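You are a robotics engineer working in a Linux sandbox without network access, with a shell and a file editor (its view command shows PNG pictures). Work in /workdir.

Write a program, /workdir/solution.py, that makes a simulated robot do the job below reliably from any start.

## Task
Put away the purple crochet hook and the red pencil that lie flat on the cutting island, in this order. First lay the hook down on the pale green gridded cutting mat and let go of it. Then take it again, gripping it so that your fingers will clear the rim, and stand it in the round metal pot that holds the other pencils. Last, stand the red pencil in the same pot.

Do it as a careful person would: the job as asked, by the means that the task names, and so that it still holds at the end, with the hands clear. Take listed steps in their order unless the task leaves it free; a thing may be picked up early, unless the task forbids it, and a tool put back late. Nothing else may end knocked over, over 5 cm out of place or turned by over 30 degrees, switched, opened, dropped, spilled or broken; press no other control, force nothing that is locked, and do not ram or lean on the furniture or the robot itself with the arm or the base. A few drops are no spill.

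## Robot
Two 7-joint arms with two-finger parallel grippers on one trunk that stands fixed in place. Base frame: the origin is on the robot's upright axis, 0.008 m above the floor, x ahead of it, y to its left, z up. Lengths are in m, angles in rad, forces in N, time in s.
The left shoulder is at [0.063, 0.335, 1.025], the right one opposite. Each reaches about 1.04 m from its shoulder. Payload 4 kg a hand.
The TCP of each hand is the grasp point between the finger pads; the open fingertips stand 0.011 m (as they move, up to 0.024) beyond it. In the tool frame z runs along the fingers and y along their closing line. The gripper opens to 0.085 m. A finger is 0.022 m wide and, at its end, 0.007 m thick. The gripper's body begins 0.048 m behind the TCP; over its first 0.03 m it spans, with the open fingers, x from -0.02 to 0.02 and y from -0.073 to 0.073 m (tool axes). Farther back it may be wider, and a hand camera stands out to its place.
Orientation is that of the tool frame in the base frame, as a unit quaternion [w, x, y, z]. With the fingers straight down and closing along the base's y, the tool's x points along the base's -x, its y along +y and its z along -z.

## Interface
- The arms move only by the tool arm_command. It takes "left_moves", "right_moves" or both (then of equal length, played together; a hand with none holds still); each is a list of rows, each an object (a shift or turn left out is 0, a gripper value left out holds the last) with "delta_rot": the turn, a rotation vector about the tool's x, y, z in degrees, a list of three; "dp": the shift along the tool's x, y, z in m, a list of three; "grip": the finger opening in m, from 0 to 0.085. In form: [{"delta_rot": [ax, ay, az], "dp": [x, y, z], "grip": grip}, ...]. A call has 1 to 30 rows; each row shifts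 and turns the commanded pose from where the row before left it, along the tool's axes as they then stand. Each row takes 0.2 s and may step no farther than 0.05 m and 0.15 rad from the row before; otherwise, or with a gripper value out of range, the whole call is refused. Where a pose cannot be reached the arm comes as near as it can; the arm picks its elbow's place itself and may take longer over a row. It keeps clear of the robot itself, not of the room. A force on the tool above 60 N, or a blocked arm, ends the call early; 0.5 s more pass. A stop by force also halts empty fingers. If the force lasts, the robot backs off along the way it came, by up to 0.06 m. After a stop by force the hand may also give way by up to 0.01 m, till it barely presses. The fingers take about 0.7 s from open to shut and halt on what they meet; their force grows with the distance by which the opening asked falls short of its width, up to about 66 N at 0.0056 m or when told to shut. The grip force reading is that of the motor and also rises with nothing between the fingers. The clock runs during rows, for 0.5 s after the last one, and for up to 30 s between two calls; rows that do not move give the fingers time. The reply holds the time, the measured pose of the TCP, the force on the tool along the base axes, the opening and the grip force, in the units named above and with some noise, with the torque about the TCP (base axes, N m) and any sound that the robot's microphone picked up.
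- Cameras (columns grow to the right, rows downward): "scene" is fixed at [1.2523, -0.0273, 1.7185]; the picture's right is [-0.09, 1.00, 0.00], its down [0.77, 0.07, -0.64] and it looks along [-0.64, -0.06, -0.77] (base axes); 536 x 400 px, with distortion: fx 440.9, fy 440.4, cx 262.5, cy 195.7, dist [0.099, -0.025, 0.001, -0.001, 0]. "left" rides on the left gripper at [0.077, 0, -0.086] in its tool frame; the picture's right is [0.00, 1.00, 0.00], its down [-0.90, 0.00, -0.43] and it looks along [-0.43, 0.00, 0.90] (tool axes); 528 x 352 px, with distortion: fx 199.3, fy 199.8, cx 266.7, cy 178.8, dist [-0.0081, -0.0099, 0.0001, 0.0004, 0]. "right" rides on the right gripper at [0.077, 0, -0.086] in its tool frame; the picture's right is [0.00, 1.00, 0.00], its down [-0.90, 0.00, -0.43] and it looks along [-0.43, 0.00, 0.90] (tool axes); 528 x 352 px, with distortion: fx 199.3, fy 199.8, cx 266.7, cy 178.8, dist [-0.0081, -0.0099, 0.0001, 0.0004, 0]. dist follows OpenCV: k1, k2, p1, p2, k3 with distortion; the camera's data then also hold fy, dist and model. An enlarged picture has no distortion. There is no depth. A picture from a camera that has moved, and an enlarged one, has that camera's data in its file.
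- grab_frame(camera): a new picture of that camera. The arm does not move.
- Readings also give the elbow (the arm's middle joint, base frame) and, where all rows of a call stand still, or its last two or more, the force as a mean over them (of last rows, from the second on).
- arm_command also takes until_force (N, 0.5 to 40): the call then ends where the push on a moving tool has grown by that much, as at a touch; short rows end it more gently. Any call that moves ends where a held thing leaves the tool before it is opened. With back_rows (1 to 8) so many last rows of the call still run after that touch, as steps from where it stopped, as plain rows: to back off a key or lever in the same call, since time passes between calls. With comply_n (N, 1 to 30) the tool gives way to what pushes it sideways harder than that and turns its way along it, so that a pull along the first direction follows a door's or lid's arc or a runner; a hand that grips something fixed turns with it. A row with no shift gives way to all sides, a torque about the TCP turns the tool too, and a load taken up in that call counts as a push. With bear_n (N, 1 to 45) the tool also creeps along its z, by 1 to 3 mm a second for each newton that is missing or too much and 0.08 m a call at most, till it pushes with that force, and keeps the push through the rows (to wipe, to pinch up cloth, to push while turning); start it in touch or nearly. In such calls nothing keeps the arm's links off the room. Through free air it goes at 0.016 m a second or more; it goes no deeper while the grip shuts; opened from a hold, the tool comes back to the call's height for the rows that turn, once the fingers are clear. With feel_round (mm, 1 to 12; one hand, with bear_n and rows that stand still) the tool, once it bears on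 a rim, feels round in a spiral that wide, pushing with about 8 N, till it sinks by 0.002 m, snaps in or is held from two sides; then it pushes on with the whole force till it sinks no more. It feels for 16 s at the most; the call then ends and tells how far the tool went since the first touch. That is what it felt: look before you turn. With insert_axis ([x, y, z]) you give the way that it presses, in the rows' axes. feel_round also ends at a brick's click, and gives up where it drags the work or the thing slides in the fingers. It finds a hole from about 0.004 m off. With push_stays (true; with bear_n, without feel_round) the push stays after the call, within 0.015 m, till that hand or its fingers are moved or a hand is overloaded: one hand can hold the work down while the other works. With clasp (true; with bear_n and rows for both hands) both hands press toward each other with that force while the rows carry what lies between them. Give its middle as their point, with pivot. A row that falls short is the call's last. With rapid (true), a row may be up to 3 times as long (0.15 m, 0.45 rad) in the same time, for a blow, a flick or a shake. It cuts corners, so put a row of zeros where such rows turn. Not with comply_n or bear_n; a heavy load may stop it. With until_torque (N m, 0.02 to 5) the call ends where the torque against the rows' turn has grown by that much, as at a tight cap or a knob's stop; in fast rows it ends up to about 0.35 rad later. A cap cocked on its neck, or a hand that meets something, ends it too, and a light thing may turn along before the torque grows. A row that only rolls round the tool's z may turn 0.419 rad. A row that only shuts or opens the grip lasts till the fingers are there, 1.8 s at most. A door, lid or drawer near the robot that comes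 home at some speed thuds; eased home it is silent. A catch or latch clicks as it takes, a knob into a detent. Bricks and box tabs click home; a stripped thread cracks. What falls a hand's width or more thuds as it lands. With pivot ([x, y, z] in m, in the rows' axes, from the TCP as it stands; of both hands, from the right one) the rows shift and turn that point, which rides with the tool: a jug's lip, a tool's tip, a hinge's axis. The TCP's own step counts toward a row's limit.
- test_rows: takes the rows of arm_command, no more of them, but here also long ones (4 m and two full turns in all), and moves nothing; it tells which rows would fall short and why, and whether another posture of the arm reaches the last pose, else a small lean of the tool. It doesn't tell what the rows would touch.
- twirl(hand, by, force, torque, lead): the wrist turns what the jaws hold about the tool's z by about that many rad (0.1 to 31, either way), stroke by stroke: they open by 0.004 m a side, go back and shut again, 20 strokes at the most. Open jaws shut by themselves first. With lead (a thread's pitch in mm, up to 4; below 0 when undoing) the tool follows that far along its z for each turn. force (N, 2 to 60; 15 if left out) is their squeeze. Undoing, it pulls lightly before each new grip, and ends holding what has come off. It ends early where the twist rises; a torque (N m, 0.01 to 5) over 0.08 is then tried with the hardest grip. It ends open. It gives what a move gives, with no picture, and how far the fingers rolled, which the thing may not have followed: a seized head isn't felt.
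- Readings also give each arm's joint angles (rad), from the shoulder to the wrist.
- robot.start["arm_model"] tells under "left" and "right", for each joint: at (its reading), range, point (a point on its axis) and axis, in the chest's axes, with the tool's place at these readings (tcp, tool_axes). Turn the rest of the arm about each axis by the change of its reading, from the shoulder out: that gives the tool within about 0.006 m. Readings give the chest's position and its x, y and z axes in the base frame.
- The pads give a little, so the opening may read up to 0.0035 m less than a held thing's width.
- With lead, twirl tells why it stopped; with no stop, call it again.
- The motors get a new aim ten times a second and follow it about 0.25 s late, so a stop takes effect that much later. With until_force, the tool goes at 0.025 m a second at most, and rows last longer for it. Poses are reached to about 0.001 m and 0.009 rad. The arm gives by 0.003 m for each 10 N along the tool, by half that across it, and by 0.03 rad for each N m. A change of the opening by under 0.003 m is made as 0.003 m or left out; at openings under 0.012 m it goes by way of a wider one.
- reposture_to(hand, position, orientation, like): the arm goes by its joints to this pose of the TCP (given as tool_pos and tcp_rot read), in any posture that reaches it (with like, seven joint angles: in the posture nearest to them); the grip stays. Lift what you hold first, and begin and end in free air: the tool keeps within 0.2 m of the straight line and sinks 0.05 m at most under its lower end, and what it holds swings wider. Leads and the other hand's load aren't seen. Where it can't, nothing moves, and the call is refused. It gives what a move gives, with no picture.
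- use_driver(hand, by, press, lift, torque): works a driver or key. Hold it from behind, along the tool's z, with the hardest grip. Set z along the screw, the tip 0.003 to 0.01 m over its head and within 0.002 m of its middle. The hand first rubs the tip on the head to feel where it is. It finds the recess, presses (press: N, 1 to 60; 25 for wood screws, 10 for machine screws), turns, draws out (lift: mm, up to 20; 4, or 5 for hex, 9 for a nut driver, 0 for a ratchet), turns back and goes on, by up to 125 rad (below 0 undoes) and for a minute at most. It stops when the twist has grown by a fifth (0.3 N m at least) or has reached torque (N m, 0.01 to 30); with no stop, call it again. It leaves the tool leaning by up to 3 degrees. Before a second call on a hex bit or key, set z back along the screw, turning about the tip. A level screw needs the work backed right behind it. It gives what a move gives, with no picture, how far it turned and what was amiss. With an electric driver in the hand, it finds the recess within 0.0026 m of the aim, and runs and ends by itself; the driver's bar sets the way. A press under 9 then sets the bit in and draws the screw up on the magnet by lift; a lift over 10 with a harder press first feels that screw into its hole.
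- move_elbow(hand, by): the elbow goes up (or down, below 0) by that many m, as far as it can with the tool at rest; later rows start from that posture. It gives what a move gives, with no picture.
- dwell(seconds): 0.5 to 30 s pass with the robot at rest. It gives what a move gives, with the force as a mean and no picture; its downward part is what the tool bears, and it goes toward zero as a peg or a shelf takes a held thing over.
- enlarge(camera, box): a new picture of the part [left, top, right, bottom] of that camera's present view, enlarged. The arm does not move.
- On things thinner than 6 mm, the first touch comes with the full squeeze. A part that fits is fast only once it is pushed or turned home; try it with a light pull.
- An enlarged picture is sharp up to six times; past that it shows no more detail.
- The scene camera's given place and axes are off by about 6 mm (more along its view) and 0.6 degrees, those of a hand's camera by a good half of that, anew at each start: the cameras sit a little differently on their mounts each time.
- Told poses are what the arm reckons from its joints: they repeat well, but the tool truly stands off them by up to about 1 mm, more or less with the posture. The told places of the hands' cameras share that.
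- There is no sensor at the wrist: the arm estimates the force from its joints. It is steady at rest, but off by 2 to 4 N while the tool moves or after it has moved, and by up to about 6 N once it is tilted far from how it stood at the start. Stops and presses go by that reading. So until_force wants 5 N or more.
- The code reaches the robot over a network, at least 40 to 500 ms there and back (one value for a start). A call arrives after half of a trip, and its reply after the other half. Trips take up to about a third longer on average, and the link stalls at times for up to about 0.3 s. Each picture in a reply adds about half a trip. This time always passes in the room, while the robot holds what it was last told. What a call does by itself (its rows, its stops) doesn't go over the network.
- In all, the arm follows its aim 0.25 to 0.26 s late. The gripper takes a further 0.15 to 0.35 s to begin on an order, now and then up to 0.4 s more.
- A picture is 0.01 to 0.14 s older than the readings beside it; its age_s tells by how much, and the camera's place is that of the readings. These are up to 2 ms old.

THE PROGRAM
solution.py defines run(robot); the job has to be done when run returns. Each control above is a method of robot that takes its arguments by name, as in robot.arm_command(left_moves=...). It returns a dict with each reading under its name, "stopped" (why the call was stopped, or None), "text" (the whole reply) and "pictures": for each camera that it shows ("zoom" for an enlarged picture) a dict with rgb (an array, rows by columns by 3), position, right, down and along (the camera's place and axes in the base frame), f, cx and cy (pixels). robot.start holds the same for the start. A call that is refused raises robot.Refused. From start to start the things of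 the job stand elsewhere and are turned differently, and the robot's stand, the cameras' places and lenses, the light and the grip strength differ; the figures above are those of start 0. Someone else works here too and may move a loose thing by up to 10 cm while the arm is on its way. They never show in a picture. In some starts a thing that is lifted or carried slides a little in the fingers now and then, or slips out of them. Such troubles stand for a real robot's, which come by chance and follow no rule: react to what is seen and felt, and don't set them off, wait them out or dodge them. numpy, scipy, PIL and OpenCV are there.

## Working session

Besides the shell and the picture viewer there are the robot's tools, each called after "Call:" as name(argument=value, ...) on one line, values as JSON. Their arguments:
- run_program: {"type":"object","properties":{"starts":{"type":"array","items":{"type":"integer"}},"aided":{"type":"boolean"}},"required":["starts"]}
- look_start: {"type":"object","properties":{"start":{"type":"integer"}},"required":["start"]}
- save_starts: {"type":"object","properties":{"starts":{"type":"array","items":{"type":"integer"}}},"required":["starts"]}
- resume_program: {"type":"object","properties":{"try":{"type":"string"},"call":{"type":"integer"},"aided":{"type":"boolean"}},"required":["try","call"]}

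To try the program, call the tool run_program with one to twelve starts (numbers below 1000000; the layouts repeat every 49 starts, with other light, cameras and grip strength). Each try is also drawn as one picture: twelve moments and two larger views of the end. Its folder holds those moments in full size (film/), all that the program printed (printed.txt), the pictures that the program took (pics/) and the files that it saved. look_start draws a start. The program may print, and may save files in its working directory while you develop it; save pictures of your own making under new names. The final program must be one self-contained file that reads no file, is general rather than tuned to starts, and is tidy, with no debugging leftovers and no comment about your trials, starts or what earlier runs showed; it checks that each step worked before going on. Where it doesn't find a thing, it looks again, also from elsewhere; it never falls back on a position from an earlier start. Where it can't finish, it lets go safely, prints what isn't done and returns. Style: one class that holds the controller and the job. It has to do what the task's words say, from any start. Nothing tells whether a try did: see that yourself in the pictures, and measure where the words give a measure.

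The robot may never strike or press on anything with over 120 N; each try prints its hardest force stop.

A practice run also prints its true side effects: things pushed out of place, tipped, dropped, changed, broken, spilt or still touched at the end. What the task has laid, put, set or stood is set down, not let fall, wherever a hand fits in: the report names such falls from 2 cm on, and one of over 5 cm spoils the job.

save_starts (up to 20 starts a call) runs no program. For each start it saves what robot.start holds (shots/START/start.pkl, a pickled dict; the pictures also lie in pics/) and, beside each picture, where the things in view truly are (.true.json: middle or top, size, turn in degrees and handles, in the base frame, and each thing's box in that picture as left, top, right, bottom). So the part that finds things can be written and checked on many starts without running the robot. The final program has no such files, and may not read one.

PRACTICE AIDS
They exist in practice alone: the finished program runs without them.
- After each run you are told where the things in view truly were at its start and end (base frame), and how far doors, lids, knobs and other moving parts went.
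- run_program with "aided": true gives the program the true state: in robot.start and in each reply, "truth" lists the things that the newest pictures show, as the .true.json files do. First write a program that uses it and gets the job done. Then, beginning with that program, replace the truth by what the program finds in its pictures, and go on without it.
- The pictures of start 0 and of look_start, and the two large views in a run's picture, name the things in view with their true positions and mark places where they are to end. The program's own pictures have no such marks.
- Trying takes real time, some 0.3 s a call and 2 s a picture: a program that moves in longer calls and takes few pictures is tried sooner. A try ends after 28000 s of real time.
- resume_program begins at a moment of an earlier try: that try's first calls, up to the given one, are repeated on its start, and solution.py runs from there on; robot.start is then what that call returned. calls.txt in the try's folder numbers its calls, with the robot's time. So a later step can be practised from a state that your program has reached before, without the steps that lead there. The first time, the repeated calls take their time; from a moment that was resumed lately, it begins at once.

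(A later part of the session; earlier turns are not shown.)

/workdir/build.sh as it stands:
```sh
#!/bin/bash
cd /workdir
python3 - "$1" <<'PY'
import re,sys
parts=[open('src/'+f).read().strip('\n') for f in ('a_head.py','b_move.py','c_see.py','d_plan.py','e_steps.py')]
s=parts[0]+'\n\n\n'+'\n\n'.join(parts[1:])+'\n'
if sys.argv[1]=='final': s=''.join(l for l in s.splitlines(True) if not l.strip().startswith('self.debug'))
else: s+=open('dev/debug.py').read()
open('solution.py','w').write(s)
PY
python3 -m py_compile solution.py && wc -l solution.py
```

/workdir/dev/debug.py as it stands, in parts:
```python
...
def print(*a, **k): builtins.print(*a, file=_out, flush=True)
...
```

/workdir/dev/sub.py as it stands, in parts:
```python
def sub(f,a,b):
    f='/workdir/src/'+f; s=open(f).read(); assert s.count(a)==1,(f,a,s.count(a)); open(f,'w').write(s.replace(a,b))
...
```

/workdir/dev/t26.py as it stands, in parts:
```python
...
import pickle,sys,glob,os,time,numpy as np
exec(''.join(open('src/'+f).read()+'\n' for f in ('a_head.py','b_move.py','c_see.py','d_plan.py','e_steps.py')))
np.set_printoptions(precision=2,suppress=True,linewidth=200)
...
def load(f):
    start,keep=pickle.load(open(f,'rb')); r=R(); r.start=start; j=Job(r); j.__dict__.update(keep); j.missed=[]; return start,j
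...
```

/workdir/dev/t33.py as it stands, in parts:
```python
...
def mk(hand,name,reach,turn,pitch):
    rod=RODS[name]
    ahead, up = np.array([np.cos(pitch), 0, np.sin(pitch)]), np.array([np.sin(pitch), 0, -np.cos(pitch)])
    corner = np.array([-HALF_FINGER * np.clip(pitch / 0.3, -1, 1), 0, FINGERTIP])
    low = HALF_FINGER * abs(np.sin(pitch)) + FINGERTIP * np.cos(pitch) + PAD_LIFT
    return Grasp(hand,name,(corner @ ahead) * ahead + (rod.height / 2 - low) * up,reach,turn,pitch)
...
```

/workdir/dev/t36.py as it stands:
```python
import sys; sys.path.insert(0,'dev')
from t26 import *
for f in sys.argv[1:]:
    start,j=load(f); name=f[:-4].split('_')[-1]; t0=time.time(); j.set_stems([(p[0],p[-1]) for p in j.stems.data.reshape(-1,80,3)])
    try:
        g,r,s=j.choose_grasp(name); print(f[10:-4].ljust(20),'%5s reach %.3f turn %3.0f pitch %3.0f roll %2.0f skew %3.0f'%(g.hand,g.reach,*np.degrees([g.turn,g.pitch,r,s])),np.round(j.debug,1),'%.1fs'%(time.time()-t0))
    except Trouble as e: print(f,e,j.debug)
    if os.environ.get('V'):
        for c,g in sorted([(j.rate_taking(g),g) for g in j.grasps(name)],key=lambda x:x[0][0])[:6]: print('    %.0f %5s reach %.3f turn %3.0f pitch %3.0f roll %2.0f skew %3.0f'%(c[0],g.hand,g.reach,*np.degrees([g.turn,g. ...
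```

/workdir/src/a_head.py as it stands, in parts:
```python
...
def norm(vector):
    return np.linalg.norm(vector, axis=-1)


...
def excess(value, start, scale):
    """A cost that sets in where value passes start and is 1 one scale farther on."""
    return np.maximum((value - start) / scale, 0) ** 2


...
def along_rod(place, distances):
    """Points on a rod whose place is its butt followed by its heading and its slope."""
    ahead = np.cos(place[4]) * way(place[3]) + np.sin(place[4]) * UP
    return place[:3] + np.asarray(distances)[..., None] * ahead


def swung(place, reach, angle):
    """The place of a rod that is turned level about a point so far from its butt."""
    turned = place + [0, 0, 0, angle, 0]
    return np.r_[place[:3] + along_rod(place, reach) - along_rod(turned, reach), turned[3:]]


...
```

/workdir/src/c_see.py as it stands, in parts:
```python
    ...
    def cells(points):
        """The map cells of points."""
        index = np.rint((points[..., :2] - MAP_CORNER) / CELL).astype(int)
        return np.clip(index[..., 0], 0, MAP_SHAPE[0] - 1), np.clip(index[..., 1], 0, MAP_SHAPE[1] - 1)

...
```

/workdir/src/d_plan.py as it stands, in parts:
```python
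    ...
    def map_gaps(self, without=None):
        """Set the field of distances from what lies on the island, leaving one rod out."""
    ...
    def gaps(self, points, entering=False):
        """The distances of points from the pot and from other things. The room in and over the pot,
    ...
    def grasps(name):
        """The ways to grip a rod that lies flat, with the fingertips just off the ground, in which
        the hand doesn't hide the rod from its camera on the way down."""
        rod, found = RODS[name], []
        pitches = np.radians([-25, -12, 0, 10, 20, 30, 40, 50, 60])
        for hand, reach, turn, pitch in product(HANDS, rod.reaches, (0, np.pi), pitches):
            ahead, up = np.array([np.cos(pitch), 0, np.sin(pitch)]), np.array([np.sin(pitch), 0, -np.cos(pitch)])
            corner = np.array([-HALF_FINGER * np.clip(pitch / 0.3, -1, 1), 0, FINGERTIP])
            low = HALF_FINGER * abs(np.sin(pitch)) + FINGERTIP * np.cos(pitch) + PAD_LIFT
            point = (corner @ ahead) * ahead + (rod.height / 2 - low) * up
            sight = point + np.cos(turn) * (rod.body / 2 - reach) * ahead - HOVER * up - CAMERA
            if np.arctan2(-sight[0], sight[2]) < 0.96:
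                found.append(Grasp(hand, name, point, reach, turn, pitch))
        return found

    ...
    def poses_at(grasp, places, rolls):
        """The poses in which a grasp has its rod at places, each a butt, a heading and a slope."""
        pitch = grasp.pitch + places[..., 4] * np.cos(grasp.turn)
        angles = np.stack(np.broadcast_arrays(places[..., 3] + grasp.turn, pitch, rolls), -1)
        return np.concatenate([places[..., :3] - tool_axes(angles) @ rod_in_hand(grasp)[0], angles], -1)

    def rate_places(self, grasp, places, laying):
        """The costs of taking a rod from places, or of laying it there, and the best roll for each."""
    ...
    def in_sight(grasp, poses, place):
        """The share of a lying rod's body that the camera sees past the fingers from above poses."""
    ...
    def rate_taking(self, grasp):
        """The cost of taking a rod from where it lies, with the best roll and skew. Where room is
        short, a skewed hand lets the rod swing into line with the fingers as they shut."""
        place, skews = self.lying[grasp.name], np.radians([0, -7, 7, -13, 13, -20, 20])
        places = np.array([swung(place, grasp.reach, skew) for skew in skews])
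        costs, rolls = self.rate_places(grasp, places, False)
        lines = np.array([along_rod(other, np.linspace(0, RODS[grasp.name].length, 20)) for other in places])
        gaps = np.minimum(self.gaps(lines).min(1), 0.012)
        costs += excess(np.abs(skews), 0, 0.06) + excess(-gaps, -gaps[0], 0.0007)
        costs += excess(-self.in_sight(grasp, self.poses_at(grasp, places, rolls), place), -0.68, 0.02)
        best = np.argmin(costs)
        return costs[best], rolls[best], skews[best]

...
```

```bash
cd /workdir; export OMP_NUM_THREADS=1; python3 - <<'EOF'
import sys; sys.path.insert(0,'dev')
from sub import *
sub('d_plan.py','np.arctan2(-sight[0], sight[2]) < 0.96','np.arctan2(-sight[0], sight[2]) < 1.06')
EOF
V=1 python3 dev/t36.py /tmp/snap/{033_start169,026_start71,026_start120}_pencil.pkl;  python3 dev/t33.py /tmp/snap/026_start71_pencil.pkl | tail -12
```

```text
033_start169_pencil  right reach 0.040 turn 180 pitch  30 roll -8 skew   7 [150.1  78. ] 5.8s
    150 right reach 0.040 turn 180 pitch  30 roll -8 skew   7
    201 right reach 0.040 turn 180 pitch  40 roll -8 skew   7
    215 right reach 0.014 turn 180 pitch  40 roll -8 skew  13
    242 right reach 0.014 turn 180 pitch  50 roll -8 skew   7
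    246 right reach 0.141 turn 180 pitch  60 roll -8 skew  13
    281 right reach 0.141 turn 180 pitch  50 roll -8 skew  13
026_start71_pencil   right reach 0.014 turn 180 pitch  40 roll -8 skew   7 [123.7  56.1] 4.7s
    124 right reach 0.014 turn 180 pitch  40 roll -8 skew   7
    144 right reach 0.014 turn 180 pitch  50 roll -8 skew   7
    153 right reach 0.040 turn 180 pitch  30 roll -8 skew  13
    204 right reach 0.014 turn 180 pitch  30 roll -8 skew   7
    266 right reach 0.040 turn 180 pitch  40 roll -8 skew   7
    311 right reach 0.141 turn 180 pitch  60 roll -8 skew  20
026_start120_pencil  right reach 0.014 turn 180 pitch  40 roll -8 skew  13 [95.4 46.3] 5.2s
    95 right reach 0.014 turn 180 pitch  40 roll -8 skew  13
    115 right reach 0.040 turn 180 pitch  30 roll -8 skew  13
    116 right reach 0.014 turn 180 pitch  50 roll -8 skew  13
    223 right reach 0.040 turn 180 pitch  40 roll -8 skew   7
    273 right reach 0.014 turn 180 pitch  30 roll -8 skew   7
    374 right reach 0.141 turn 180 pitch  60 roll -8 skew  20
roll<= 8 yaw<= 10
   11 right reach 0.007 turn 180 pitch 40 roll -8 yaw 10 span 0.705 gap -1 [ 0.    0.   -0.17  0.05]
   11 right reach 0.007 turn 180 pitch 45 roll -8 yaw 10 span 0.687 gap -1 [ 0.    0.   -0.17  0.05]
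   13 right reach 0.007 turn 180 pitch 50 roll -8 yaw 10 span 0.670 gap -1 [ 0.06 -0.02 -0.16  0.03]
   14 right reach 0.014 turn 180 pitch 45 roll -8 yaw 10 span 0.682 gap -2 [ 0.    0.   -0.17  0.05]
roll<= 8 yaw<= 20
   4 right reach 0.007 turn 180 pitch 45 roll -4 yaw 20 span 0.709 gap 6 [ 0.06 -0.02 -0.16  0.03]
   5 right reach 0.007 turn 180 pitch 40 roll -4 yaw 20 span 0.723 gap 9 [ 0.    0.   -0.17  0.05]
   5 right reach 0.007 turn 180 pitch 45 roll -8 yaw 20 span 0.724 gap 6 [-0.01  0.04 -0.03  0.01]
   6 right reach 0.014 turn 180 pitch 40 roll -4 yaw 20 span 0.718 gap 4 [ 0.   -0.06 -0.06  0.01]
   373 right reach 0.141 turn 180 pitch 60 roll -8 yaw 0 span 0.518 gap -18 [-0.01 -0.02  0.01  0.01]
   487 right reach 0.014 turn 180 pitch 30 roll -8 yaw 0 span 0.715 gap -20 [ 0.    0.   -0.2   0.05]
```

```bash
cd /workdir; export OMP_NUM_THREADS=1; cat > dev/t37.py <<'EOF'
import sys; sys.path.insert(0,'dev')
from t33 import *
start,j=load('/tmp/snap/033_start169_pencil.pkl'); j.map_gaps('pencil')
for p in (40,50):
    g=mk('right','pencil',0.014,np.pi,np.radians(p)); place, skews = j.lying[g.name], np.radians([0, 7, 10, 13, 20])
    places = np.array([swung(place, g.reach, skew) for skew in skews]); costs, rolls = j.rate_places(g, places, False)
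    lines = np.array([along_rod(other, np.linspace(0, RODS[g.name].length, 20)) for other in places])
    print(costs,np.degrees(rolls),j.gaps(lines).min(1)*1000,j.in_sight(g, j.poses_at(g, places, rolls), place))
EOF
python3 dev/t37.py
```

```text
[516.61  59.25  20.96  15.79   8.36] [-8. -8. -8. -8. -4.] [9.11 0.   0.   0.   0.  ] [0.77 0.77 0.73 0.6  0.43]
[485.8   67.82  33.84  43.89  17.44] [-8. -8. -8. -8. -4.] [9.11 0.   0.   0.   0.  ] [0.67 0.67 0.67 0.57 0.47]
```

```bash
cd /workdir; export OMP_NUM_THREADS=1; cat >> dev/t37.py <<'EOF'
ims=[]
for f in ('033_start169','026_start71','032_start109','033_start122'):
    start,j=load('/tmp/snap/%s_pencil.pkl'%f); place=j.lying['pencil']; c=np.array(j.cells(along_rod(place,.11))); R=30; K=7
    im=cv2.applyColorMap(np.clip(j.relief[c[0]-R:c[0]+R,c[1]-R:c[1]+R]/0.05*255,0,255).astype(np.uint8),cv2.COLORMAP_JET); im=cv2.resize(im,None,fx=K,fy=K,interpolation=0)
    px=lambda p: tuple(int(v) for v in (((np.array(p[:2])-MAP_CORNER)/CELL-c+R+.5)*K)[::-1])
    cv2.circle(im,px(j.pot),int(.052/CELL*K),(255,255,255),1)
    for s in (0,7,13): q=swung(place,.014,np.radians(s)); cv2.line(im,px(q),px(along_rod(q,.16)),(255,255,255),1)
    for t in start['truth']:
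        if 'centre' in t and t['name'] not in('pencil','pencil pot') and norm(np.array(t['centre'])-place[:3])<.3:
            a,b=way(np.radians(t['yaw']))*t['size'][0]/2,way(np.radians(t['yaw']+90))*t['size'][1]/2
            cv2.polylines(im,[np.array([px(t['centre']+u*a+v*b) for u,v in((1,1),(1,-1),(-1,-1),(-1,1))])],True,(0,0,0),1)
    ims.append(im)
cv2.imwrite('view/a.png',np.hstack(ims))
EOF
python3 dev/t37.py >/dev/null; ls runs/033_start169/pics | tail -14 | tr '\n' ' '
```

```text
195_zoom.json 195_zoom.png 198_zoom.json 198_zoom.png 202_zoom.json 202_zoom.png 209_zoom.json 209_zoom.png 211_zoom.json 211_zoom.png 214_zoom.json 214_zoom.png 216_zoom.json 216_zoom.png 
```

View /workdir/view/a.png

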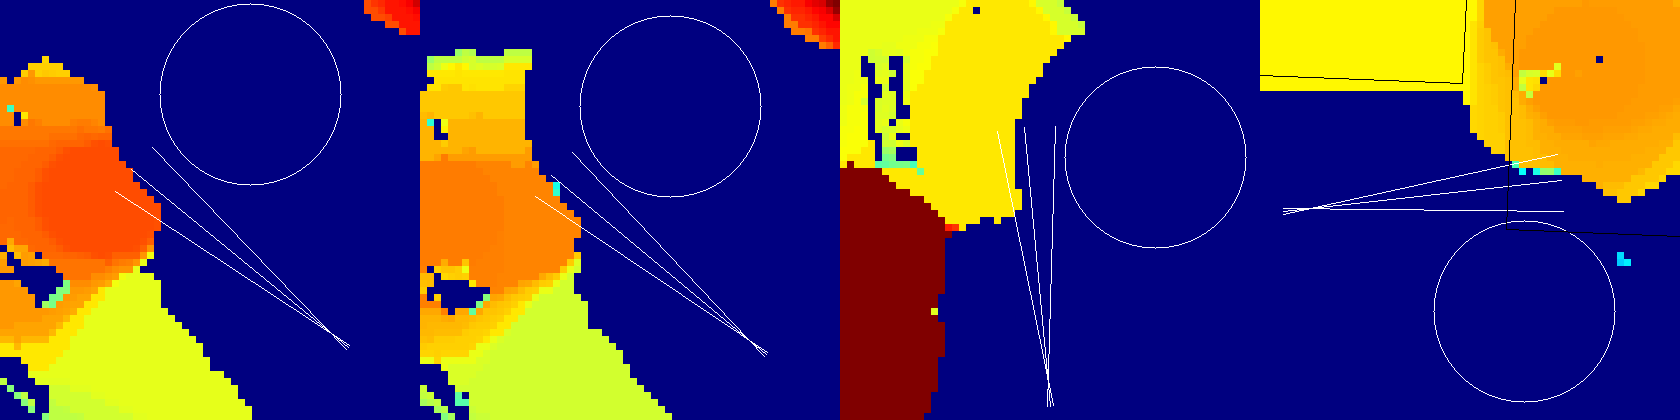

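```bash
cd /workdir; export OMP_NUM_THREADS=1; python3 - <<'EOF'
import sys; sys.path.insert(0,'dev')
from sub import *
sub('d_plan.py','np.radians([0, -7, 7, -13, 13, -20, 20])','np.radians([0, -5, 5, -10, 10, -15, 15, -20, 20])')
sub('d_plan.py','''        gaps = np.minimum(self.gaps(lines).min(1), 0.012)
        costs += excess(np.abs(skews), 0, 0.06) + excess(-gaps, -gaps[0], 0.0007)
''','''        brushing = excess(-self.gaps(lines), -0.004, 0.002).sum(1)
        costs += excess(np.abs(skews), 0, 0.06) + np.maximum(brushing - brushing[0], 0)
''')
sub('d_plan.py','< 1.06','< 1.02')
EOF
V=1 python3 dev/t36.py /tmp/snap/{033_start169,026_start71}_pencil.pkl; (python3 dev/t36.py /tmp/snap/*_hook.pkl > /tmp/o3 & python3 dev/t36.py /tmp/snap/*_pencil.pkl > /tmp/o4; wait); paste <(cut -c1-88 /tmp/o3 | sed 's/reach//;s/turn//;s/pitch/p/;s/_start/ /') <(cut -c21-90 /tmp/o4| sed 's/reach//;s/turn//;s/pitch/p/')
```

```text
033_start169_pencil  right reach 0.014 turn 180 pitch  40 roll -8 skew  10 [45.4 76.2] 6.1s
    45 right reach 0.014 turn 180 pitch  40 roll -8 skew  10
    61 right reach 0.040 turn 180 pitch  30 roll -8 skew  10
    163 right reach 0.040 turn 180 pitch  40 roll -8 skew   5
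    234 right reach 0.014 turn 180 pitch  30 roll -8 skew   5
    254 right reach 0.141 turn 180 pitch  60 roll -8 skew  10
    273 right reach 0.141 turn 180 pitch  50 roll -8 skew  20
026_start71_pencil   right reach 0.014 turn 180 pitch  40 roll -8 skew  10 [51.  56.1] 4.9s
    51 right reach 0.014 turn 180 pitch  40 roll -8 skew  10
    93 right reach 0.040 turn 180 pitch  30 roll -8 skew  10
    212 right reach 0.014 turn 180 pitch  30 roll -8 skew   5
    242 right reach 0.040 turn 180 pitch  40 roll -8 skew   5
    286 right reach 0.141 turn 180 pitch  60 roll -8 skew  20
    298 right reach 0.040 turn   0 pitch -25 roll  8 skew   5
026 120_hook     left  0.014    0 p  30 roll  0 skew   0 [ 1.6 48.9] 5	 right  0.014  180 p  40 roll -8 skew  10 [53.5 46.3] 5.1
026 53_hook     right  0.030  180 p  40 roll  0 skew   0 [ 0.2 27. ] 5	 right  0.040    0 p  30 roll  0 skew   0 [ 0.2 25.4] 5.2
026 54_hook     right  0.030  180 p  10 roll  0 skew   0 [ 0.1 33.7] 5	 right  0.075  180 p -25 roll  0 skew   0 [ 1.3 27.3] 5.0
026 57_hook     right  0.050    0 p  30 roll  0 skew   0 [ 0.  34.2] 5	 right  0.040  180 p -12 roll  0 skew   0 [ 0.  46.7] 4.8
026 60_hook      left  0.072  180 p  60 roll  0 skew   0 [ 0.1 38.9] 5	 right  0.014  180 p   0 roll  0 skew   0 [ 0.  58.9] 4.7
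026 61_hook      left  0.030  180 p  60 roll  0 skew   0 [ 0.1 30.6] 5	 right  0.040  180 p -12 roll  0 skew   0 [ 0.  52.7] 4.7
026 62_hook     right  0.030  180 p  30 roll  0 skew   0 [ 0.  27.7] 5	 right  0.075    0 p  50 roll  0 skew   0 [ 0.2 29.6] 4.7
026 63_hook     right  0.050    0 p  30 roll  0 skew   0 [ 0.  33.3] 5	 right  0.075  180 p -25 roll  0 skew   0 [ 1.8 41.4] 5.1
026 64_hook      left  0.030    0 p  10 roll  0 skew   0 [ 0.1 36.4] 5	 right  0.075    0 p  20 roll  0 skew   0 [ 0.1 22. ] 5.5
026 65_hook      left  0.135    0 p   0 roll -4 skew   0 [10.7 31.8] 5	 right  0.014  180 p   0 roll  0 skew   0 [ 0.  26.3] 5.4
026 68_hook     right  0.030    0 p  40 roll  0 skew   0 [ 0.3 28.6] 5	 right  0.110    0 p -25 roll  0 skew   0 [ 7.1 20.1] 5.1
026 71_hook      left  0.014    0 p  30 roll  0 skew   0 [ 1.7 53.2] 5	 right  0.014  180 p  40 roll -8 skew  10 [51.  56.1] 5.0
029 61_hook      left  0.030  180 p  60 roll  0 skew   0 [ 0.1 31.1] 5	 right  0.014  180 p   0 roll  0 skew   0 [ 0.  40.2] 4.2
029 66_hook     right  0.014  180 p  40 roll  0 skew   0 [ 0.2 36.5] 5	 right  0.075  180 p -25 roll  0 skew   0 [ 0.5 24. ] 5.3
029 67_hook      left  0.030  180 p  30 roll  0 skew   0 [ 1.5 31.7] 5	 right  0.040  180 p -12 roll  0 skew   0 [ 0.9 27.8] 4.5
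029 69_hook     right  0.072  180 p  10 roll  0 skew   0 [ 0.6 26.5] 6	 right  0.075  180 p -25 roll  0 skew   0 [ 1.  28.5] 4.7
029 70_hook      left  0.072    0 p  40 roll  0 skew   0 [ 0.  23.7] 5	  left  0.014  180 p   0 roll  0 skew   0 [ 0.3 42. ] 4.6
029 72_hook     right  0.135  180 p   0 roll  0 skew   0 [ 0.  28.1] 5	 right  0.075    0 p  50 roll  0 skew   0 [ 0.2 22.4] 4.9
029 73_hook     right  0.072  180 p  30 roll  0 skew   0 [ 0.  27.7] 5	 right  0.040  180 p -25 roll  0 skew   0 [ 0.4 28.3] 4.5
029 74_hook      left  0.050  180 p  20 roll  0 skew   0 [ 0.5 30. ] 5	  left  0.040  180 p -12 roll  0 skew   0 [ 1.  40.5] 4.0
029 75_hook     right  0.050  180 p  20 roll  0 skew   0 [ 0.  27.1] 5	 right  0.014  180 p -25 roll  0 skew   0 [ 0.6 26. ] 5.0
029 76_hook      left  0.050  180 p -12 roll  4 skew  -5 [15.4 30.4] 6	  left  0.040  180 p -12 roll  0 skew   0 [ 0.  23.3] 5.2
029 77_hook     right  0.050  180 p  20 roll  0 skew   0 [ 0.  26.9] 5	 right  0.040  180 p -25 roll  0 skew   0 [ 1.1 29. ] 4.2
029 78_hook     right  0.014  180 p  40 roll  0 skew   0 [ 0.1 28.3] 5	  left  0.040    0 p  30 roll  0 skew   0 [ 0.9 24.4] 4.9
031 105_hook     left  0.050  180 p  40 roll  0 skew   0 [ 0.3 26. ] 5	 right  0.040  180 p -12 roll  0 skew   0 [ 0.  28.8] 4.6
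031 108_hook    right  0.030  180 p  30 roll  0 skew   0 [ 0.1 14.6] 5	 right  0.075    0 p  40 roll  0 skew   0 [ 0.1 22.5] 4.8
031 109_hook     left  0.050  180 p  60 roll  0 skew   0 [ 0.1 42.1] 5	 right  0.040  180 p -12 roll  0 skew   0 [ 0.  61.6] 4.5
031 98_hook     right  0.050  180 p  30 roll  0 skew   0 [ 0.1 26.2] 5	 right  0.040  180 p -12 roll  0 skew   0 [ 1.  26.9] 4.4
032 109_hook     left  0.135  180 p  40 roll  0 skew   0 [ 0.3 40.1] 6	 right  0.014  180 p   0 roll  0 skew   0 [ 0.4 66.4] 6.0
033 122_hook    right  0.050  180 p  40 roll  0 skew   0 [ 0.1 37.2] 6	 right  0.014  180 p -12 roll  0 skew   0 [ 0.9 29.4] 6.9
033 125_hook     left  0.072  180 p -12 roll  0 skew  -5 [14.6 37.1] 6	  left  0.014  180 p   0 roll  0 skew   0 [ 0.  30.3] 6.9
033 158_hook     left  0.050  180 p  60 roll  0 skew   0 [ 0.1 28.4] 6	 right  0.040  180 p -12 roll  0 skew   0 [ 0. 40.] 7.0s
033 169_hook     left  0.014    0 p  30 roll  0 skew   0 [ 2.1 61.8] 5	 right  0.014  180 p  40 roll -8 skew  10 [45.4 76.2] 5.8
```

```bash
cd /workdir; ./build.sh; awk 'length>120{print FILENAME": "FNR}' src/*.py
```

```text
1444 solution.py
src/c_see.py: 265
```

Call:
run_program(starts=[169,218,267,158,207,122,125,161,172,174,155,159], aided=true)

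```text
start 169: the program ran to its end; ended at 588 s after 305 calls; force stops 0; side effects: pencil pot was pushed out of place; pencil was pushed out of place; blue square was pushed out of place; picture: runs/036_start169/film.png
truly, at the start (base frame, m): crochet hook middle [0.865, -0.082, 0.93], turned -116.0 degrees; cutting mat top [0.896, 0.218, 0.927], turned 132.0 degrees; pencil middle [0.787, -0.217, 0.928], turned -46.0 degrees; pattern portfolio middle [0.562, 0.074, 0.968], turned -46.0 degrees; pencil middle [0.669, -0.202, 1.008], turned -48.0 degrees; pattern portfolio middle [0.567, 0.067, 0.96], turned -34.0 degrees; pencil middle [0.671, -0.234, 1.012], turned -48.0 degrees; pattern portfolio middle [0.565, 0.066, 0.949], turned -44.0 degrees; pencil middle [0.696, -0.177, 1.02], turned -48.0 degrees; pattern portfolio middle [0.57, 0.078, 0.939], turned -33.0 degrees; pattern portfolio middle [0.575, 0.062, 0.93], turned -41.0 degrees; pencil pot middle [0.705, -0.215, 0.984], turned -48.0 degrees; pencil middle [0.721, -0.248, 1.015], turned -48.0 degrees; pencil middle [0.728, -0.183, 1.016], turned -48.0 degrees; pencil middle [0.737, -0.233, 1.011], turned -49.0 degrees; thread catcher middle [0.697, -0.385, 0.795], turned -48.0 degrees
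truly, at the end (base frame, m): crochet hook middle [0.702, -0.257, 0.999], turned -132.0 degrees; cutting mat top [0.914, 0.246, 0.927], turned 131.0 degrees; pencil pot top [0.684, -0.278, 0.928], turned -32.0 degrees; pencil middle [0.663, -0.285, 1.001], turned 57.0 degrees; pencil middle [0.668, -0.304, 1.004], turned -31.0 degrees
truly, parts that move: near island drawer slides from 0 (shut) to 312 (open) mm: 0 at the start, 0 to 0 on the way, 0 at the end

start 218: the program ran to its end; ended at 243 s after 141 calls; force stops 0; side effects: pencil pot tipped; pencil tipped; pencil tipped; pencil tipped; pencil tipped; pencil tipped; picture: runs/036_start218/film.png
truly, at the start (base frame, m): crochet hook middle [0.865, -0.082, 0.93], turned -116.0 degrees; cutting mat top [0.896, 0.218, 0.927], turned 132.0 degrees; pencil middle [0.787, -0.217, 0.928], turned -46.0 degrees; pattern portfolio middle [0.562, 0.074, 0.968], turned -46.0 degrees; pattern portfolio middle [0.567, 0.067, 0.96], turned -34.0 degrees; pattern portfolio middle [0.565, 0.066, 0.949], turned -44.0 degrees; pattern portfolio middle [0.57, 0.078, 0.939], turned -33.0 degrees; pattern portfolio middle [0.575, 0.062, 0.93], turned -41.0 degrees; pencil middle [0.671, -0.234, 1.012], turned -48.0 degrees; pencil middle [0.669, -0.202, 1.008], turned -48.0 degrees; pencil middle [0.696, -0.177, 1.02], turned -48.0 degrees; pencil middle [0.721, -0.248, 1.015], turned -48.0 degrees; pencil pot middle [0.705, -0.215, 0.984], turned -48.0 degrees; pencil middle [0.728, -0.183, 1.016], turned -48.0 degrees; pencil middle [0.737, -0.233, 1.011], turned -49.0 degrees
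truly, at the end (base frame, m): crochet hook middle [0.873, 0.327, 0.933], turned 123.0 degrees; cutting mat top [0.896, 0.218, 0.927], turned 132.0 degrees; pencil pot top [0.305, -0.101, 0.045], turned 106.0 degrees; pencil middle [0.792, -0.221, 0.928], turned -41.0 degrees; thimble middle [0.747, 0.292, 0.938], turned 132.0 degrees; marking chalk middle [0.845, 0.36, 0.931], turned 152.0 degrees; cutting mat middle [0.896, 0.218, 0.926], turned 132.0 degrees; fabric square middle [0.926, 0.185, 0.928], its own corners [[1.068, 0.183, 0.928], [0.928, 0.326, 0.928], [0.785, 0.187, 0.928], [0.924, 0.044, 0.928]], 100% lying open; pattern portfolio middle [0.57, 0.078, 0.939], turned -33.0 degrees; pattern portfolio middle [0.562, 0.074, 0.968], turned -46.0 degrees; pattern portfolio middle [0.567, 0.067, 0.96], turned -34.0 degrees; pattern portfolio middle [0.575, 0.062, 0.93], turned -41.0 degrees; pattern portfolio middle [0.565, 0.066, 0.949], turned -44.0 degrees; book middle [1.159, 0.428, 0.959], turned 44.0 degrees; book middle [1.158, 0.429, 0.931], turned 43.0 degrees; book middle [1.161, 0.431, 0.945], turned 44.0 degrees
truly, parts that move: near island drawer slides from 0 (shut) to 312 (open) mm: 0 at the start, 0 to 0 on the way, 0 at the end
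             ~~~~~~~~~~~~~~~~^^^^^^
  File "solution.py", line 711, in without_pot
    ring = self.pot + POT_RADIUS * way(np.radians(np.arange(0, 360, 15)))
           ~~~~~~~~~^~~~~~~~~~~~~~~~~~~~~~~~~~~~~~~~~~~~~~~~~~~~~~~~~~~~~
TypeError: unsupported operand type(s) for +: 'NoneType' and 'float'

start 267: the program ran to its end; ended at 729 s after 348 calls; force stops 0; side effects: none; picture: runs/036_start267/film.png
truly, at the start (base frame, m): crochet hook middle [0.865, -0.082, 0.93], turned -116.0 degrees; cutting mat top [0.896, 0.218, 0.927], turned 132.0 degrees; pencil pot top [0.705, -0.215, 0.928], turned -48.0 degrees; pencil middle [0.787, -0.217, 0.928], turned -46.0 degrees; pattern portfolio middle [0.562, 0.074, 0.968], turned -46.0 degrees; pattern portfolio middle [0.567, 0.067, 0.96], turned -34.0 degrees; pattern portfolio middle [0.565, 0.066, 0.949], turned -44.0 degrees; pattern portfolio middle [0.57, 0.078, 0.939], turned -33.0 degrees; pattern portfolio middle [0.575, 0.062, 0.93], turned -41.0 degrees; thimble middle [0.747, 0.292, 0.938], turned 132.0 degrees; pencil middle [0.669, -0.202, 1.008], turned -48.0 degrees; pencil middle [0.671, -0.234, 1.012], turned -48.0 degrees; pencil middle [0.696, -0.177, 1.02], turned -48.0 degrees
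truly, at the end (base frame, m): crochet hook middle [0.7, -0.246, 1.0], turned -12.0 degrees; cutting mat top [0.896, 0.218, 0.927], turned 132.0 degrees; pencil pot top [0.703, -0.216, 0.928], turned -49.0 degrees; pencil middle [0.713, -0.207, 0.995], turned -32.0 degrees
truly, parts that move: near island drawer slides from 0 (shut) to 312 (open) mm: 0 at the start, 0 to 0 on the way, 0 at the end

start 158: the program ran to its end; ended at 325 s after 179 calls; force stops 0; side effects: none; picture: runs/036_start158/film.png
truly, at the start (base frame, m): crochet hook middle [0.72, -0.149, 0.932], turned 4.0 degrees; cutting mat top [0.927, 0.029, 0.929], turned -88.0 degrees; pencil middle [0.544, -0.12, 0.93], turned -92.0 degrees; pencil middle [0.47, -0.027, 1.01], turned -93.0 degrees; pencil middle [0.507, -0.028, 1.022], turned -93.0 degrees; pencil middle [0.449, -0.051, 1.014], turned -93.0 degrees; pencil middle [0.525, -0.055, 1.018], turned -93.0 degrees; pencil pot middle [0.486, -0.061, 0.986], turned -93.0 degrees; pencil middle [0.475, -0.096, 1.016], turned -93.0 degrees; pencil middle [0.496, -0.097, 1.013], turned -94.0 degrees; pattern portfolio middle [0.587, 0.236, 0.962], turned -78.0 degrees; pattern portfolio middle [0.587, 0.245, 0.97], turned -90.0 degrees; pattern portfolio middle [0.584, 0.237, 0.951], turned -89.0 degrees; pattern portfolio middle [0.589, 0.227, 0.932], turned -86.0 degrees; pattern portfolio middle [0.596, 0.242, 0.941], turned -78.0 degrees; thread catcher middle [0.361, -0.177, 0.797], turned -93.0 degrees
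truly, at the end (base frame, m): crochet hook middle [0.483, -0.067, 0.993], turned 153.0 degrees; cutting mat top [0.927, 0.029, 0.929], turned -88.0 degrees; pencil middle [0.515, -0.074, 1.007], turned 137.0 degrees; pattern portfolio middle [0.587, 0.245, 0.97], turned -90.0 degrees; pencil middle [0.475, -0.097, 1.016], turned -93.0 degrees; pattern portfolio middle [0.587, 0.236, 0.962], turned -78.0 degrees; pattern portfolio middle [0.584, 0.237, 0.951], turned -89.0 degrees; pencil middle [0.497, -0.097, 1.013], turned -93.0 degrees; thread catcher middle [0.361, -0.177, 0.797], turned -93.0 degrees
truly, parts that move: near island drawer slides from 0 (shut) to 312 (open) mm: 0 at the start, 0 to 0 on the way, 0 at the end

start 207: the program ran to its end; ended at 585 s after 338 calls; force stops 0; side effects: none; picture: runs/036_start207/film.png
truly, at the start (base frame, m): crochet hook middle [0.72, -0.149, 0.932], turned 4.0 degrees; cutting mat top [0.927, 0.028, 0.929], turned -88.0 degrees; pencil middle [0.544, -0.12, 0.93], turned -91.0 degrees; pencil middle [0.475, -0.097, 1.016], turned -93.0 degrees; pencil middle [0.449, -0.051, 1.014], turned -93.0 degrees; pencil middle [0.496, -0.097, 1.013], turned -94.0 degrees; pencil middle [0.47, -0.027, 1.01], turned -93.0 degrees; pencil middle [0.507, -0.028, 1.022], turned -93.0 degrees; pencil middle [0.525, -0.055, 1.018], turned -93.0 degrees; pencil pot middle [0.486, -0.062, 0.986], turned -93.0 degrees; thread catcher middle [0.361, -0.177, 0.797], turned -93.0 degrees; pattern portfolio middle [0.588, 0.245, 0.97], turned -90.0 degrees; pattern portfolio middle [0.587, 0.236, 0.962], turned -78.0 degrees; pattern portfolio middle [0.584, 0.237, 0.951], turned -89.0 degrees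; pin box middle [0.599, -0.227, 0.956], turned 87.0 degrees; pattern portfolio middle [0.589, 0.227, 0.932], turned -86.0 degrees
truly, at the end (base frame, m): crochet hook middle [0.515, -0.072, 1.001], turned -115.0 degrees; cutting mat top [0.928, 0.028, 0.929], turned -88.0 degrees; pencil pot top [0.486, -0.062, 0.93], turned -93.0 degrees; pencil middle [0.459, -0.077, 1.009], turned 168.0 degrees; pattern portfolio middle [0.588, 0.245, 0.97], turned -90.0 degrees; pencil middle [0.475, -0.097, 1.016], turned -93.0 degrees; pattern portfolio middle [0.587, 0.236, 0.962], turned -78.0 degrees; pattern portfolio middle [0.584, 0.237, 0.951], turned -89.0 degrees; pencil middle [0.496, -0.097, 1.013], turned -94.0 degrees; thread catcher middle [0.361, -0.177, 0.797], turned -93.0 degrees
truly, parts that move: near island drawer slides from 0 (shut) to 312 (open) mm: 0 at the start, 0 to 0 on the way, 0 at the end

start 122: the program ran to its end; ended at 414 s after 197 calls; force stops 0; side effects: none; picture: runs/036_start122/film.png
truly, at the start (base frame, m): crochet hook middle [0.701, -0.095, 0.932], turned 79.0 degrees; cutting mat top [0.768, -0.285, 0.93], turned 178.0 degrees; pencil pot top [0.713, 0.158, 0.931], turned 178.0 degrees; pencil middle [0.655, 0.099, 0.931], turned 179.0 degrees; pin box middle [0.549, 0.043, 0.939], turned 178.0 degrees; pencil middle [0.678, 0.169, 1.017], turned 178.0 degrees; pencil middle [0.678, 0.147, 1.014], turned 177.0 degrees; thread tangle middle [0.538, -0.137, 0.934], turned -120.0 degrees; thread catcher middle [0.596, 0.281, 0.798], turned 178.0 degrees; pencil middle [0.72, 0.119, 1.019], turned 178.0 degrees; pencil middle [0.723, 0.195, 1.015], turned 178.0 degrees; pencil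 pot middle [0.713, 0.158, 0.987], turned 178.0 degrees; thread tangle middle [0.534, -0.397, 0.934], turned -118.0 degrees; marking chalk middle [0.631, -0.222, 0.934], turned -162.0 degrees; thimble middle [0.611, -0.339, 0.941], turned 178.0 degrees; pencil middle [0.747, 0.138, 1.022], turned 178.0 degrees
truly, at the end (base frame, m): crochet hook middle [0.699, 0.134, 1.001], turned -37.0 degrees; cutting mat top [0.768, -0.285, 0.93], turned 178.0 degrees; pencil pot top [0.713, 0.158, 0.931], turned 178.0 degrees; pencil middle [0.699, 0.186, 1.009], turned 21.0 degrees; thread tangle middle [0.534, -0.397, 0.934], turned -118.0 degrees; thimble middle [0.611, -0.339, 0.941], turned 178.0 degrees
truly, parts that move: near island drawer slides from 0 (shut) to 312 (open) mm: 0 at the start, 0 to 0 on the way, 0 at the end

start 125: the program ran to its end; ended at 290 s after 147 calls; force stops 0; side effects: none; picture: runs/036_start125/film.png
truly, at the start (base frame, m): crochet hook middle [0.542, -0.029, 0.93], turned 84.0 degrees; cutting mat top [0.866, 0.154, 0.927], turned -86.0 degrees; pencil middle [0.495, 0.003, 0.928], turned -85.0 degrees; pencil middle [0.424, 0.018, 1.014], turned -86.0 degrees; pencil middle [0.446, 0.021, 1.011], turned -87.0 degrees; pencil middle [0.469, 0.066, 1.016], turned -86.0 degrees; pencil middle [0.393, 0.061, 1.012], turned -86.0 degrees; pin box middle [0.562, -0.097, 0.937], turned 94.0 degrees; pencil pot middle [0.432, 0.055, 0.984], turned -86.0 degrees; pencil middle [0.448, 0.09, 1.02], turned -86.0 degrees; pencil middle [0.412, 0.086, 1.008], turned -86.0 degrees; thread catcher middle [0.32, -0.075, 0.795], turned -86.0 degrees; pattern portfolio middle [0.497, 0.37, 0.968],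 turned -84.0 degrees; pattern portfolio middle [0.497, 0.361, 0.96], turned -72.0 degrees; thread tangle middle [0.742, -0.09, 0.932], turned -24.0 degrees; pattern portfolio middle [0.495, 0.362, 0.949], turned -82.0 degrees
truly, at the end (base frame, m): crochet hook middle [0.425, 0.054, 0.99], turned 167.0 degrees; cutting mat top [0.866, 0.154, 0.927], turned -86.0 degrees; pencil pot top [0.432, 0.054, 0.928], turned -86.0 degrees; pencil middle [0.464, 0.045, 1.006], turned -169.0 degrees; pattern portfolio middle [0.497, 0.37, 0.968], turned -84.0 degrees; pattern portfolio middle [0.497, 0.361, 0.96], turned -72.0 degrees; pattern portfolio middle [0.495, 0.362, 0.949], turned -82.0 degrees; pattern portfolio middle [0.506, 0.369, 0.939], turned -71.0 degrees; pattern portfolio middle [0.5, 0.352, 0.93], turned -79.0 degrees; pencil middle [0.448, 0.09, 1.02], turned -85.0 degrees; pencil middle [0.412, 0.087, 1.008], turned -84.0 degrees; pencil middle [0.394, 0.06, 1.012], turned -86.0 degrees
truly, parts that move: near island drawer slides from 0 (shut) to 312 (open) mm: 0 at the start, 0 to 0 on the way, 0 at the end

start 161: the program ran to its end; ended at 365 s after 174 calls; force stops 1, the hardest at 60 N; side effects: none; picture: runs/036_start161/film.png
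truly, at the start (base frame, m): crochet hook middle [0.713, 0.079, 0.942], turned -86.0 degrees; cutting mat top [0.779, -0.207, 0.939], turned -176.0 degrees; pencil middle [0.629, 0.164, 0.941], turned -176.0 degrees; thread tangle middle [0.536, -0.083, 0.944], turned -114.0 degrees; pin box middle [0.529, 0.097, 0.949], turned -176.0 degrees; pencil middle [0.669, 0.227, 1.032], turned 9.0 degrees; marking chalk middle [0.637, -0.159, 0.944], turned -156.0 degrees; pencil middle [0.676, 0.191, 1.02], turned 9.0 degrees; thread catcher middle [0.551, 0.338, 0.808], turned -176.0 degrees; thread tangle middle [0.558, -0.342, 0.944], turned -112.0 degrees; thimble middle [0.629, -0.277, 0.95], turned -176.0 degrees; pencil middle [0.691, 0.25, 1.028], turned 9.0 degrees; pencil middle [0.704, 0.175, 1.024], turned 9.0 degrees; pencil pot middle [0.706, 0.214, 0.997], turned 9.0 degrees; pencil middle [0.739, 0.231, 1.023], turned 8.0 degrees; pencil middle [0.743, 0.21, 1.027], turned 9.0 degrees
truly, at the end (base frame, m): crochet hook middle [0.721, 0.185, 1.012], turned -146.0 degrees; cutting mat top [0.781, -0.207, 0.939], turned -176.0 degrees; pencil pot top [0.706, 0.214, 0.941], turned 9.0 degrees; pencil middle [0.729, 0.2, 1.016], turned 103.0 degrees; thread tangle middle [0.558, -0.342, 0.944], turned -112.0 degrees; thread catcher middle [0.551, 0.338, 0.808], turned -176.0 degrees
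truly, parts that move: near island drawer slides from 0 (shut) to 312 (open) mm: 0 at the start, 0 to 0 on the way, 0 at the end

start 172: the program ran to its end; ended at 289 s after 147 calls; force stops 0; side effects: none; picture: runs/036_start172/film.png
truly, at the start (base frame, m): crochet hook middle [0.609, 0.065, 0.93], turned -59.0 degrees; cutting mat top [0.882, 0.107, 0.927], turned -89.0 degrees; pencil middle [0.504, -0.026, 0.928], turned -87.0 degrees; pencil middle [0.433, -0.006, 1.014], turned -89.0 degrees; pencil middle [0.425, 0.063, 1.008], turned -89.0 degrees; pencil middle [0.405, 0.038, 1.012], turned -89.0 degrees; pencil middle [0.455, -0.005, 1.011], turned -90.0 degrees; pencil middle [0.461, 0.065, 1.02], turned -89.0 degrees; pencil middle [0.481, 0.039, 1.016], turned -89.0 degrees; pencil pot middle [0.443, 0.03, 0.984], turned -89.0 degrees; thread catcher middle [0.325, -0.094, 0.795], turned -89.0 degrees; pin box middle [0.565, -0.128, 0.937], turned -89.0 degrees; pattern portfolio middle [0.524, 0.342, 0.968], turned -86.0 degrees; pattern portfolio middle [0.523, 0.333, 0.96], turned -74.0 degrees; pattern portfolio middle [0.521, 0.334, 0.949], turned -85.0 degrees; pattern portfolio middle [0.526, 0.324, 0.93], turned -82.0 degrees
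truly, at the end (base frame, m): crochet hook middle [0.417, 0.018, 0.999], turned 124.0 degrees; cutting mat top [0.882, 0.107, 0.927], turned -89.0 degrees; pencil pot top [0.443, 0.03, 0.928], turned -89.0 degrees; pencil middle [0.473, 0.021, 1.005], turned 66.0 degrees; pattern portfolio middle [0.524, 0.342, 0.968], turned -86.0 degrees; pattern portfolio middle [0.523, 0.333, 0.96], turned -74.0 degrees; pattern portfolio middle [0.521, 0.334, 0.949], turned -85.0 degrees; pattern portfolio middle [0.532, 0.34, 0.939], turned -74.0 degrees; pattern portfolio middle [0.526, 0.324, 0.93], turned -82.0 degrees
truly, parts that move: near island drawer slides from 0 (shut) to 312 (open) mm: 0 at the start, 0 to 0 on the way, 0 at the end

start 174: the program ran to its end; ended at 313 s after 161 calls; force stops 0; side effects: none; picture: runs/036_start174/film.png
truly, at the start (base frame, m): crochet hook middle [0.542, -0.029, 0.93], turned 84.0 degrees; cutting mat top [0.866, 0.154, 0.927], turned -86.0 degrees; pencil middle [0.495, 0.003, 0.928], turned -85.0 degrees; pencil middle [0.448, 0.09, 1.02], turned -86.0 degrees; pencil middle [0.412, 0.086, 1.008], turned -86.0 degrees; pencil middle [0.393, 0.061, 1.012], turned -86.0 degrees; pencil middle [0.469, 0.066, 1.016], turned -86.0 degrees; pencil middle [0.424, 0.018, 1.014], turned -86.0 degrees; pencil pot middle [0.432, 0.055, 0.984], turned -86.0 degrees; pencil middle [0.446, 0.021, 1.011], turned -87.0 degrees; pattern portfolio middle [0.497, 0.361, 0.96], turned -72.0 degrees; pattern portfolio middle [0.497, 0.37, 0.968], turned -84.0 degrees; pattern portfolio middle [0.495, 0.362, 0.949], turned -82.0 degrees; pattern portfolio middle [0.5, 0.352, 0.93], turned -79.0 degrees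; pattern portfolio middle [0.506, 0.369, 0.939], turned -71.0 degrees; thread catcher middle [0.32, -0.075, 0.795], turned -86.0 degrees
truly, at the end (base frame, m): crochet hook middle [0.409, 0.036, 0.999], turned 138.0 degrees; cutting mat top [0.866, 0.154, 0.927], turned -86.0 degrees; pencil pot top [0.432, 0.054, 0.928], turned -86.0 degrees; pencil middle [0.464, 0.047, 1.006], turned -150.0 degrees; pattern portfolio middle [0.497, 0.37, 0.968], turned -84.0 degrees; pattern portfolio middle [0.497, 0.361, 0.96], turned -72.0 degrees; pattern portfolio middle [0.495, 0.362, 0.949], turned -82.0 degrees; pattern portfolio middle [0.506, 0.369, 0.939], turned -71.0 degrees; pattern portfolio middle [0.5, 0.352, 0.93], turned -79.0 degrees; pencil middle [0.448, 0.09, 1.02], turned -86.0 degrees; pencil middle [0.412, 0.086, 1.008], turned -86.0 degrees; pencil middle [0.393, 0.06, 1.012], turned -86.0 degrees
truly, parts that move: near island drawer slides from 0 (shut) to 312 (open) mm: 0 at the start, 0 to 0 on the way, 0 at the end

start 155: the program ran to its end; ended at 386 s after 185 calls; force stops 0; side effects: none; picture: runs/036_start155/film.png
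truly, at the start (base frame, m): crochet hook middle [0.686, 0.008, 0.93], turned -33.0 degrees; cutting mat top [0.904, 0.083, 0.927], turned -85.0 degrees; pencil middle [0.537, -0.078, 0.929], turned -83.0 degrees; pencil middle [0.466, -0.065, 1.015], turned -85.0 degrees; pencil middle [0.434, -0.023, 1.012], turned -85.0 degrees; pencil middle [0.487, -0.062, 1.011], turned -85.0 degrees; pencil middle [0.451, 0.003, 1.009], turned -85.0 degrees; pencil middle [0.487, 0.008, 1.02], turned -84.0 degrees; pencil middle [0.51, -0.016, 1.016], turned -85.0 degrees; pencil pot middle [0.472, -0.028, 0.985], turned -85.0 degrees; pattern portfolio middle [0.529, 0.289, 0.969], turned -82.0 degrees; pattern portfolio middle [0.529, 0.28, 0.961], turned -70.0 degrees; pattern portfolio middle [0.526, 0.281, 0.95], turned -81.0 degrees; thread catcher middle [0.364, -0.161, 0.796], turned -85.0 degrees; pattern portfolio middle [0.533, 0.272, 0.931], turned -78.0 degrees; pattern portfolio middle [0.537, 0.288, 0.94], turned -70.0 degrees
truly, at the end (base frame, m): crochet hook middle [0.45, -0.046, 1.0], turned 137.0 degrees; cutting mat top [0.904, 0.083, 0.927], turned -85.0 degrees; pencil pot top [0.472, -0.028, 0.929], turned -85.0 degrees; pencil middle [0.502, -0.028, 1.006], turned 97.0 degrees; pattern portfolio middle [0.529, 0.289, 0.969], turned -82.0 degrees; pattern portfolio middle [0.529, 0.28, 0.961], turned -70.0 degrees; pattern portfolio middle [0.526, 0.281, 0.95], turned -81.0 degrees; pattern portfolio middle [0.537, 0.288, 0.94], turned -70.0 degrees; pattern portfolio middle [0.533, 0.272, 0.931], turned -78.0 degrees
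truly, parts that move: near island drawer slides from 0 (shut) to 312 (open) mm: 0 at the start, 0 to 0 on the way, 0 at the end

start 159: the program ran to its end; ended at 306 s after 155 calls; force stops 0; side effects: none; picture: runs/036_start159/film.png
truly, at the start (base frame, m): crochet hook middle [0.718, -0.071, 0.931], turned 11.0 degrees; cutting mat top [0.92, -0.007, 0.928], turned -94.0 degrees; pencil middle [0.532, -0.109, 0.93], turned -92.0 degrees; pencil middle [0.464, -0.084, 1.016], turned -94.0 degrees; pencil middle [0.485, -0.084, 1.012], turned -94.0 degrees; pencil middle [0.439, -0.038, 1.013], turned -94.0 degrees; pencil middle [0.515, -0.042, 1.017], turned -94.0 degrees; pencil pot middle [0.476, -0.049, 0.986], turned -94.0 degrees; pencil middle [0.46, -0.014, 1.009], turned -94.0 degrees; pencil middle [0.497, -0.015, 1.021], turned -94.0 degrees; thread catcher middle [0.349, -0.162, 0.797], turned -94.0 degrees; pin box middle [0.586, -0.216, 0.938], turned -94.0 degrees; pattern portfolio middle [0.582, 0.256, 0.97], turned -91.0 degrees; pattern portfolio middle [0.581, 0.247, 0.962], turned -79.0 degrees; pattern portfolio middle [0.578, 0.248, 0.951], turned -90.0 degrees; pattern portfolio middle [0.583, 0.238, 0.932], turned -87.0 degrees
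truly, at the end (base frame, m): crochet hook middle [0.449, -0.058, 1.0], turned -55.0 degrees; cutting mat top [0.92, -0.007, 0.928], turned -94.0 degrees; pencil pot top [0.476, -0.049, 0.93], turned -94.0 degrees; pencil middle [0.507, -0.061, 1.008], turned -157.0 degrees; pattern portfolio middle [0.582, 0.256, 0.97], turned -91.0 degrees; pattern portfolio middle [0.581, 0.247, 0.962], turned -79.0 degrees; pattern portfolio middle [0.578, 0.248, 0.951], turned -90.0 degrees; pencil middle [0.464, -0.084, 1.016], turned -94.0 degrees; pattern portfolio middle [0.59, 0.253, 0.941], turned -79.0 degrees
```

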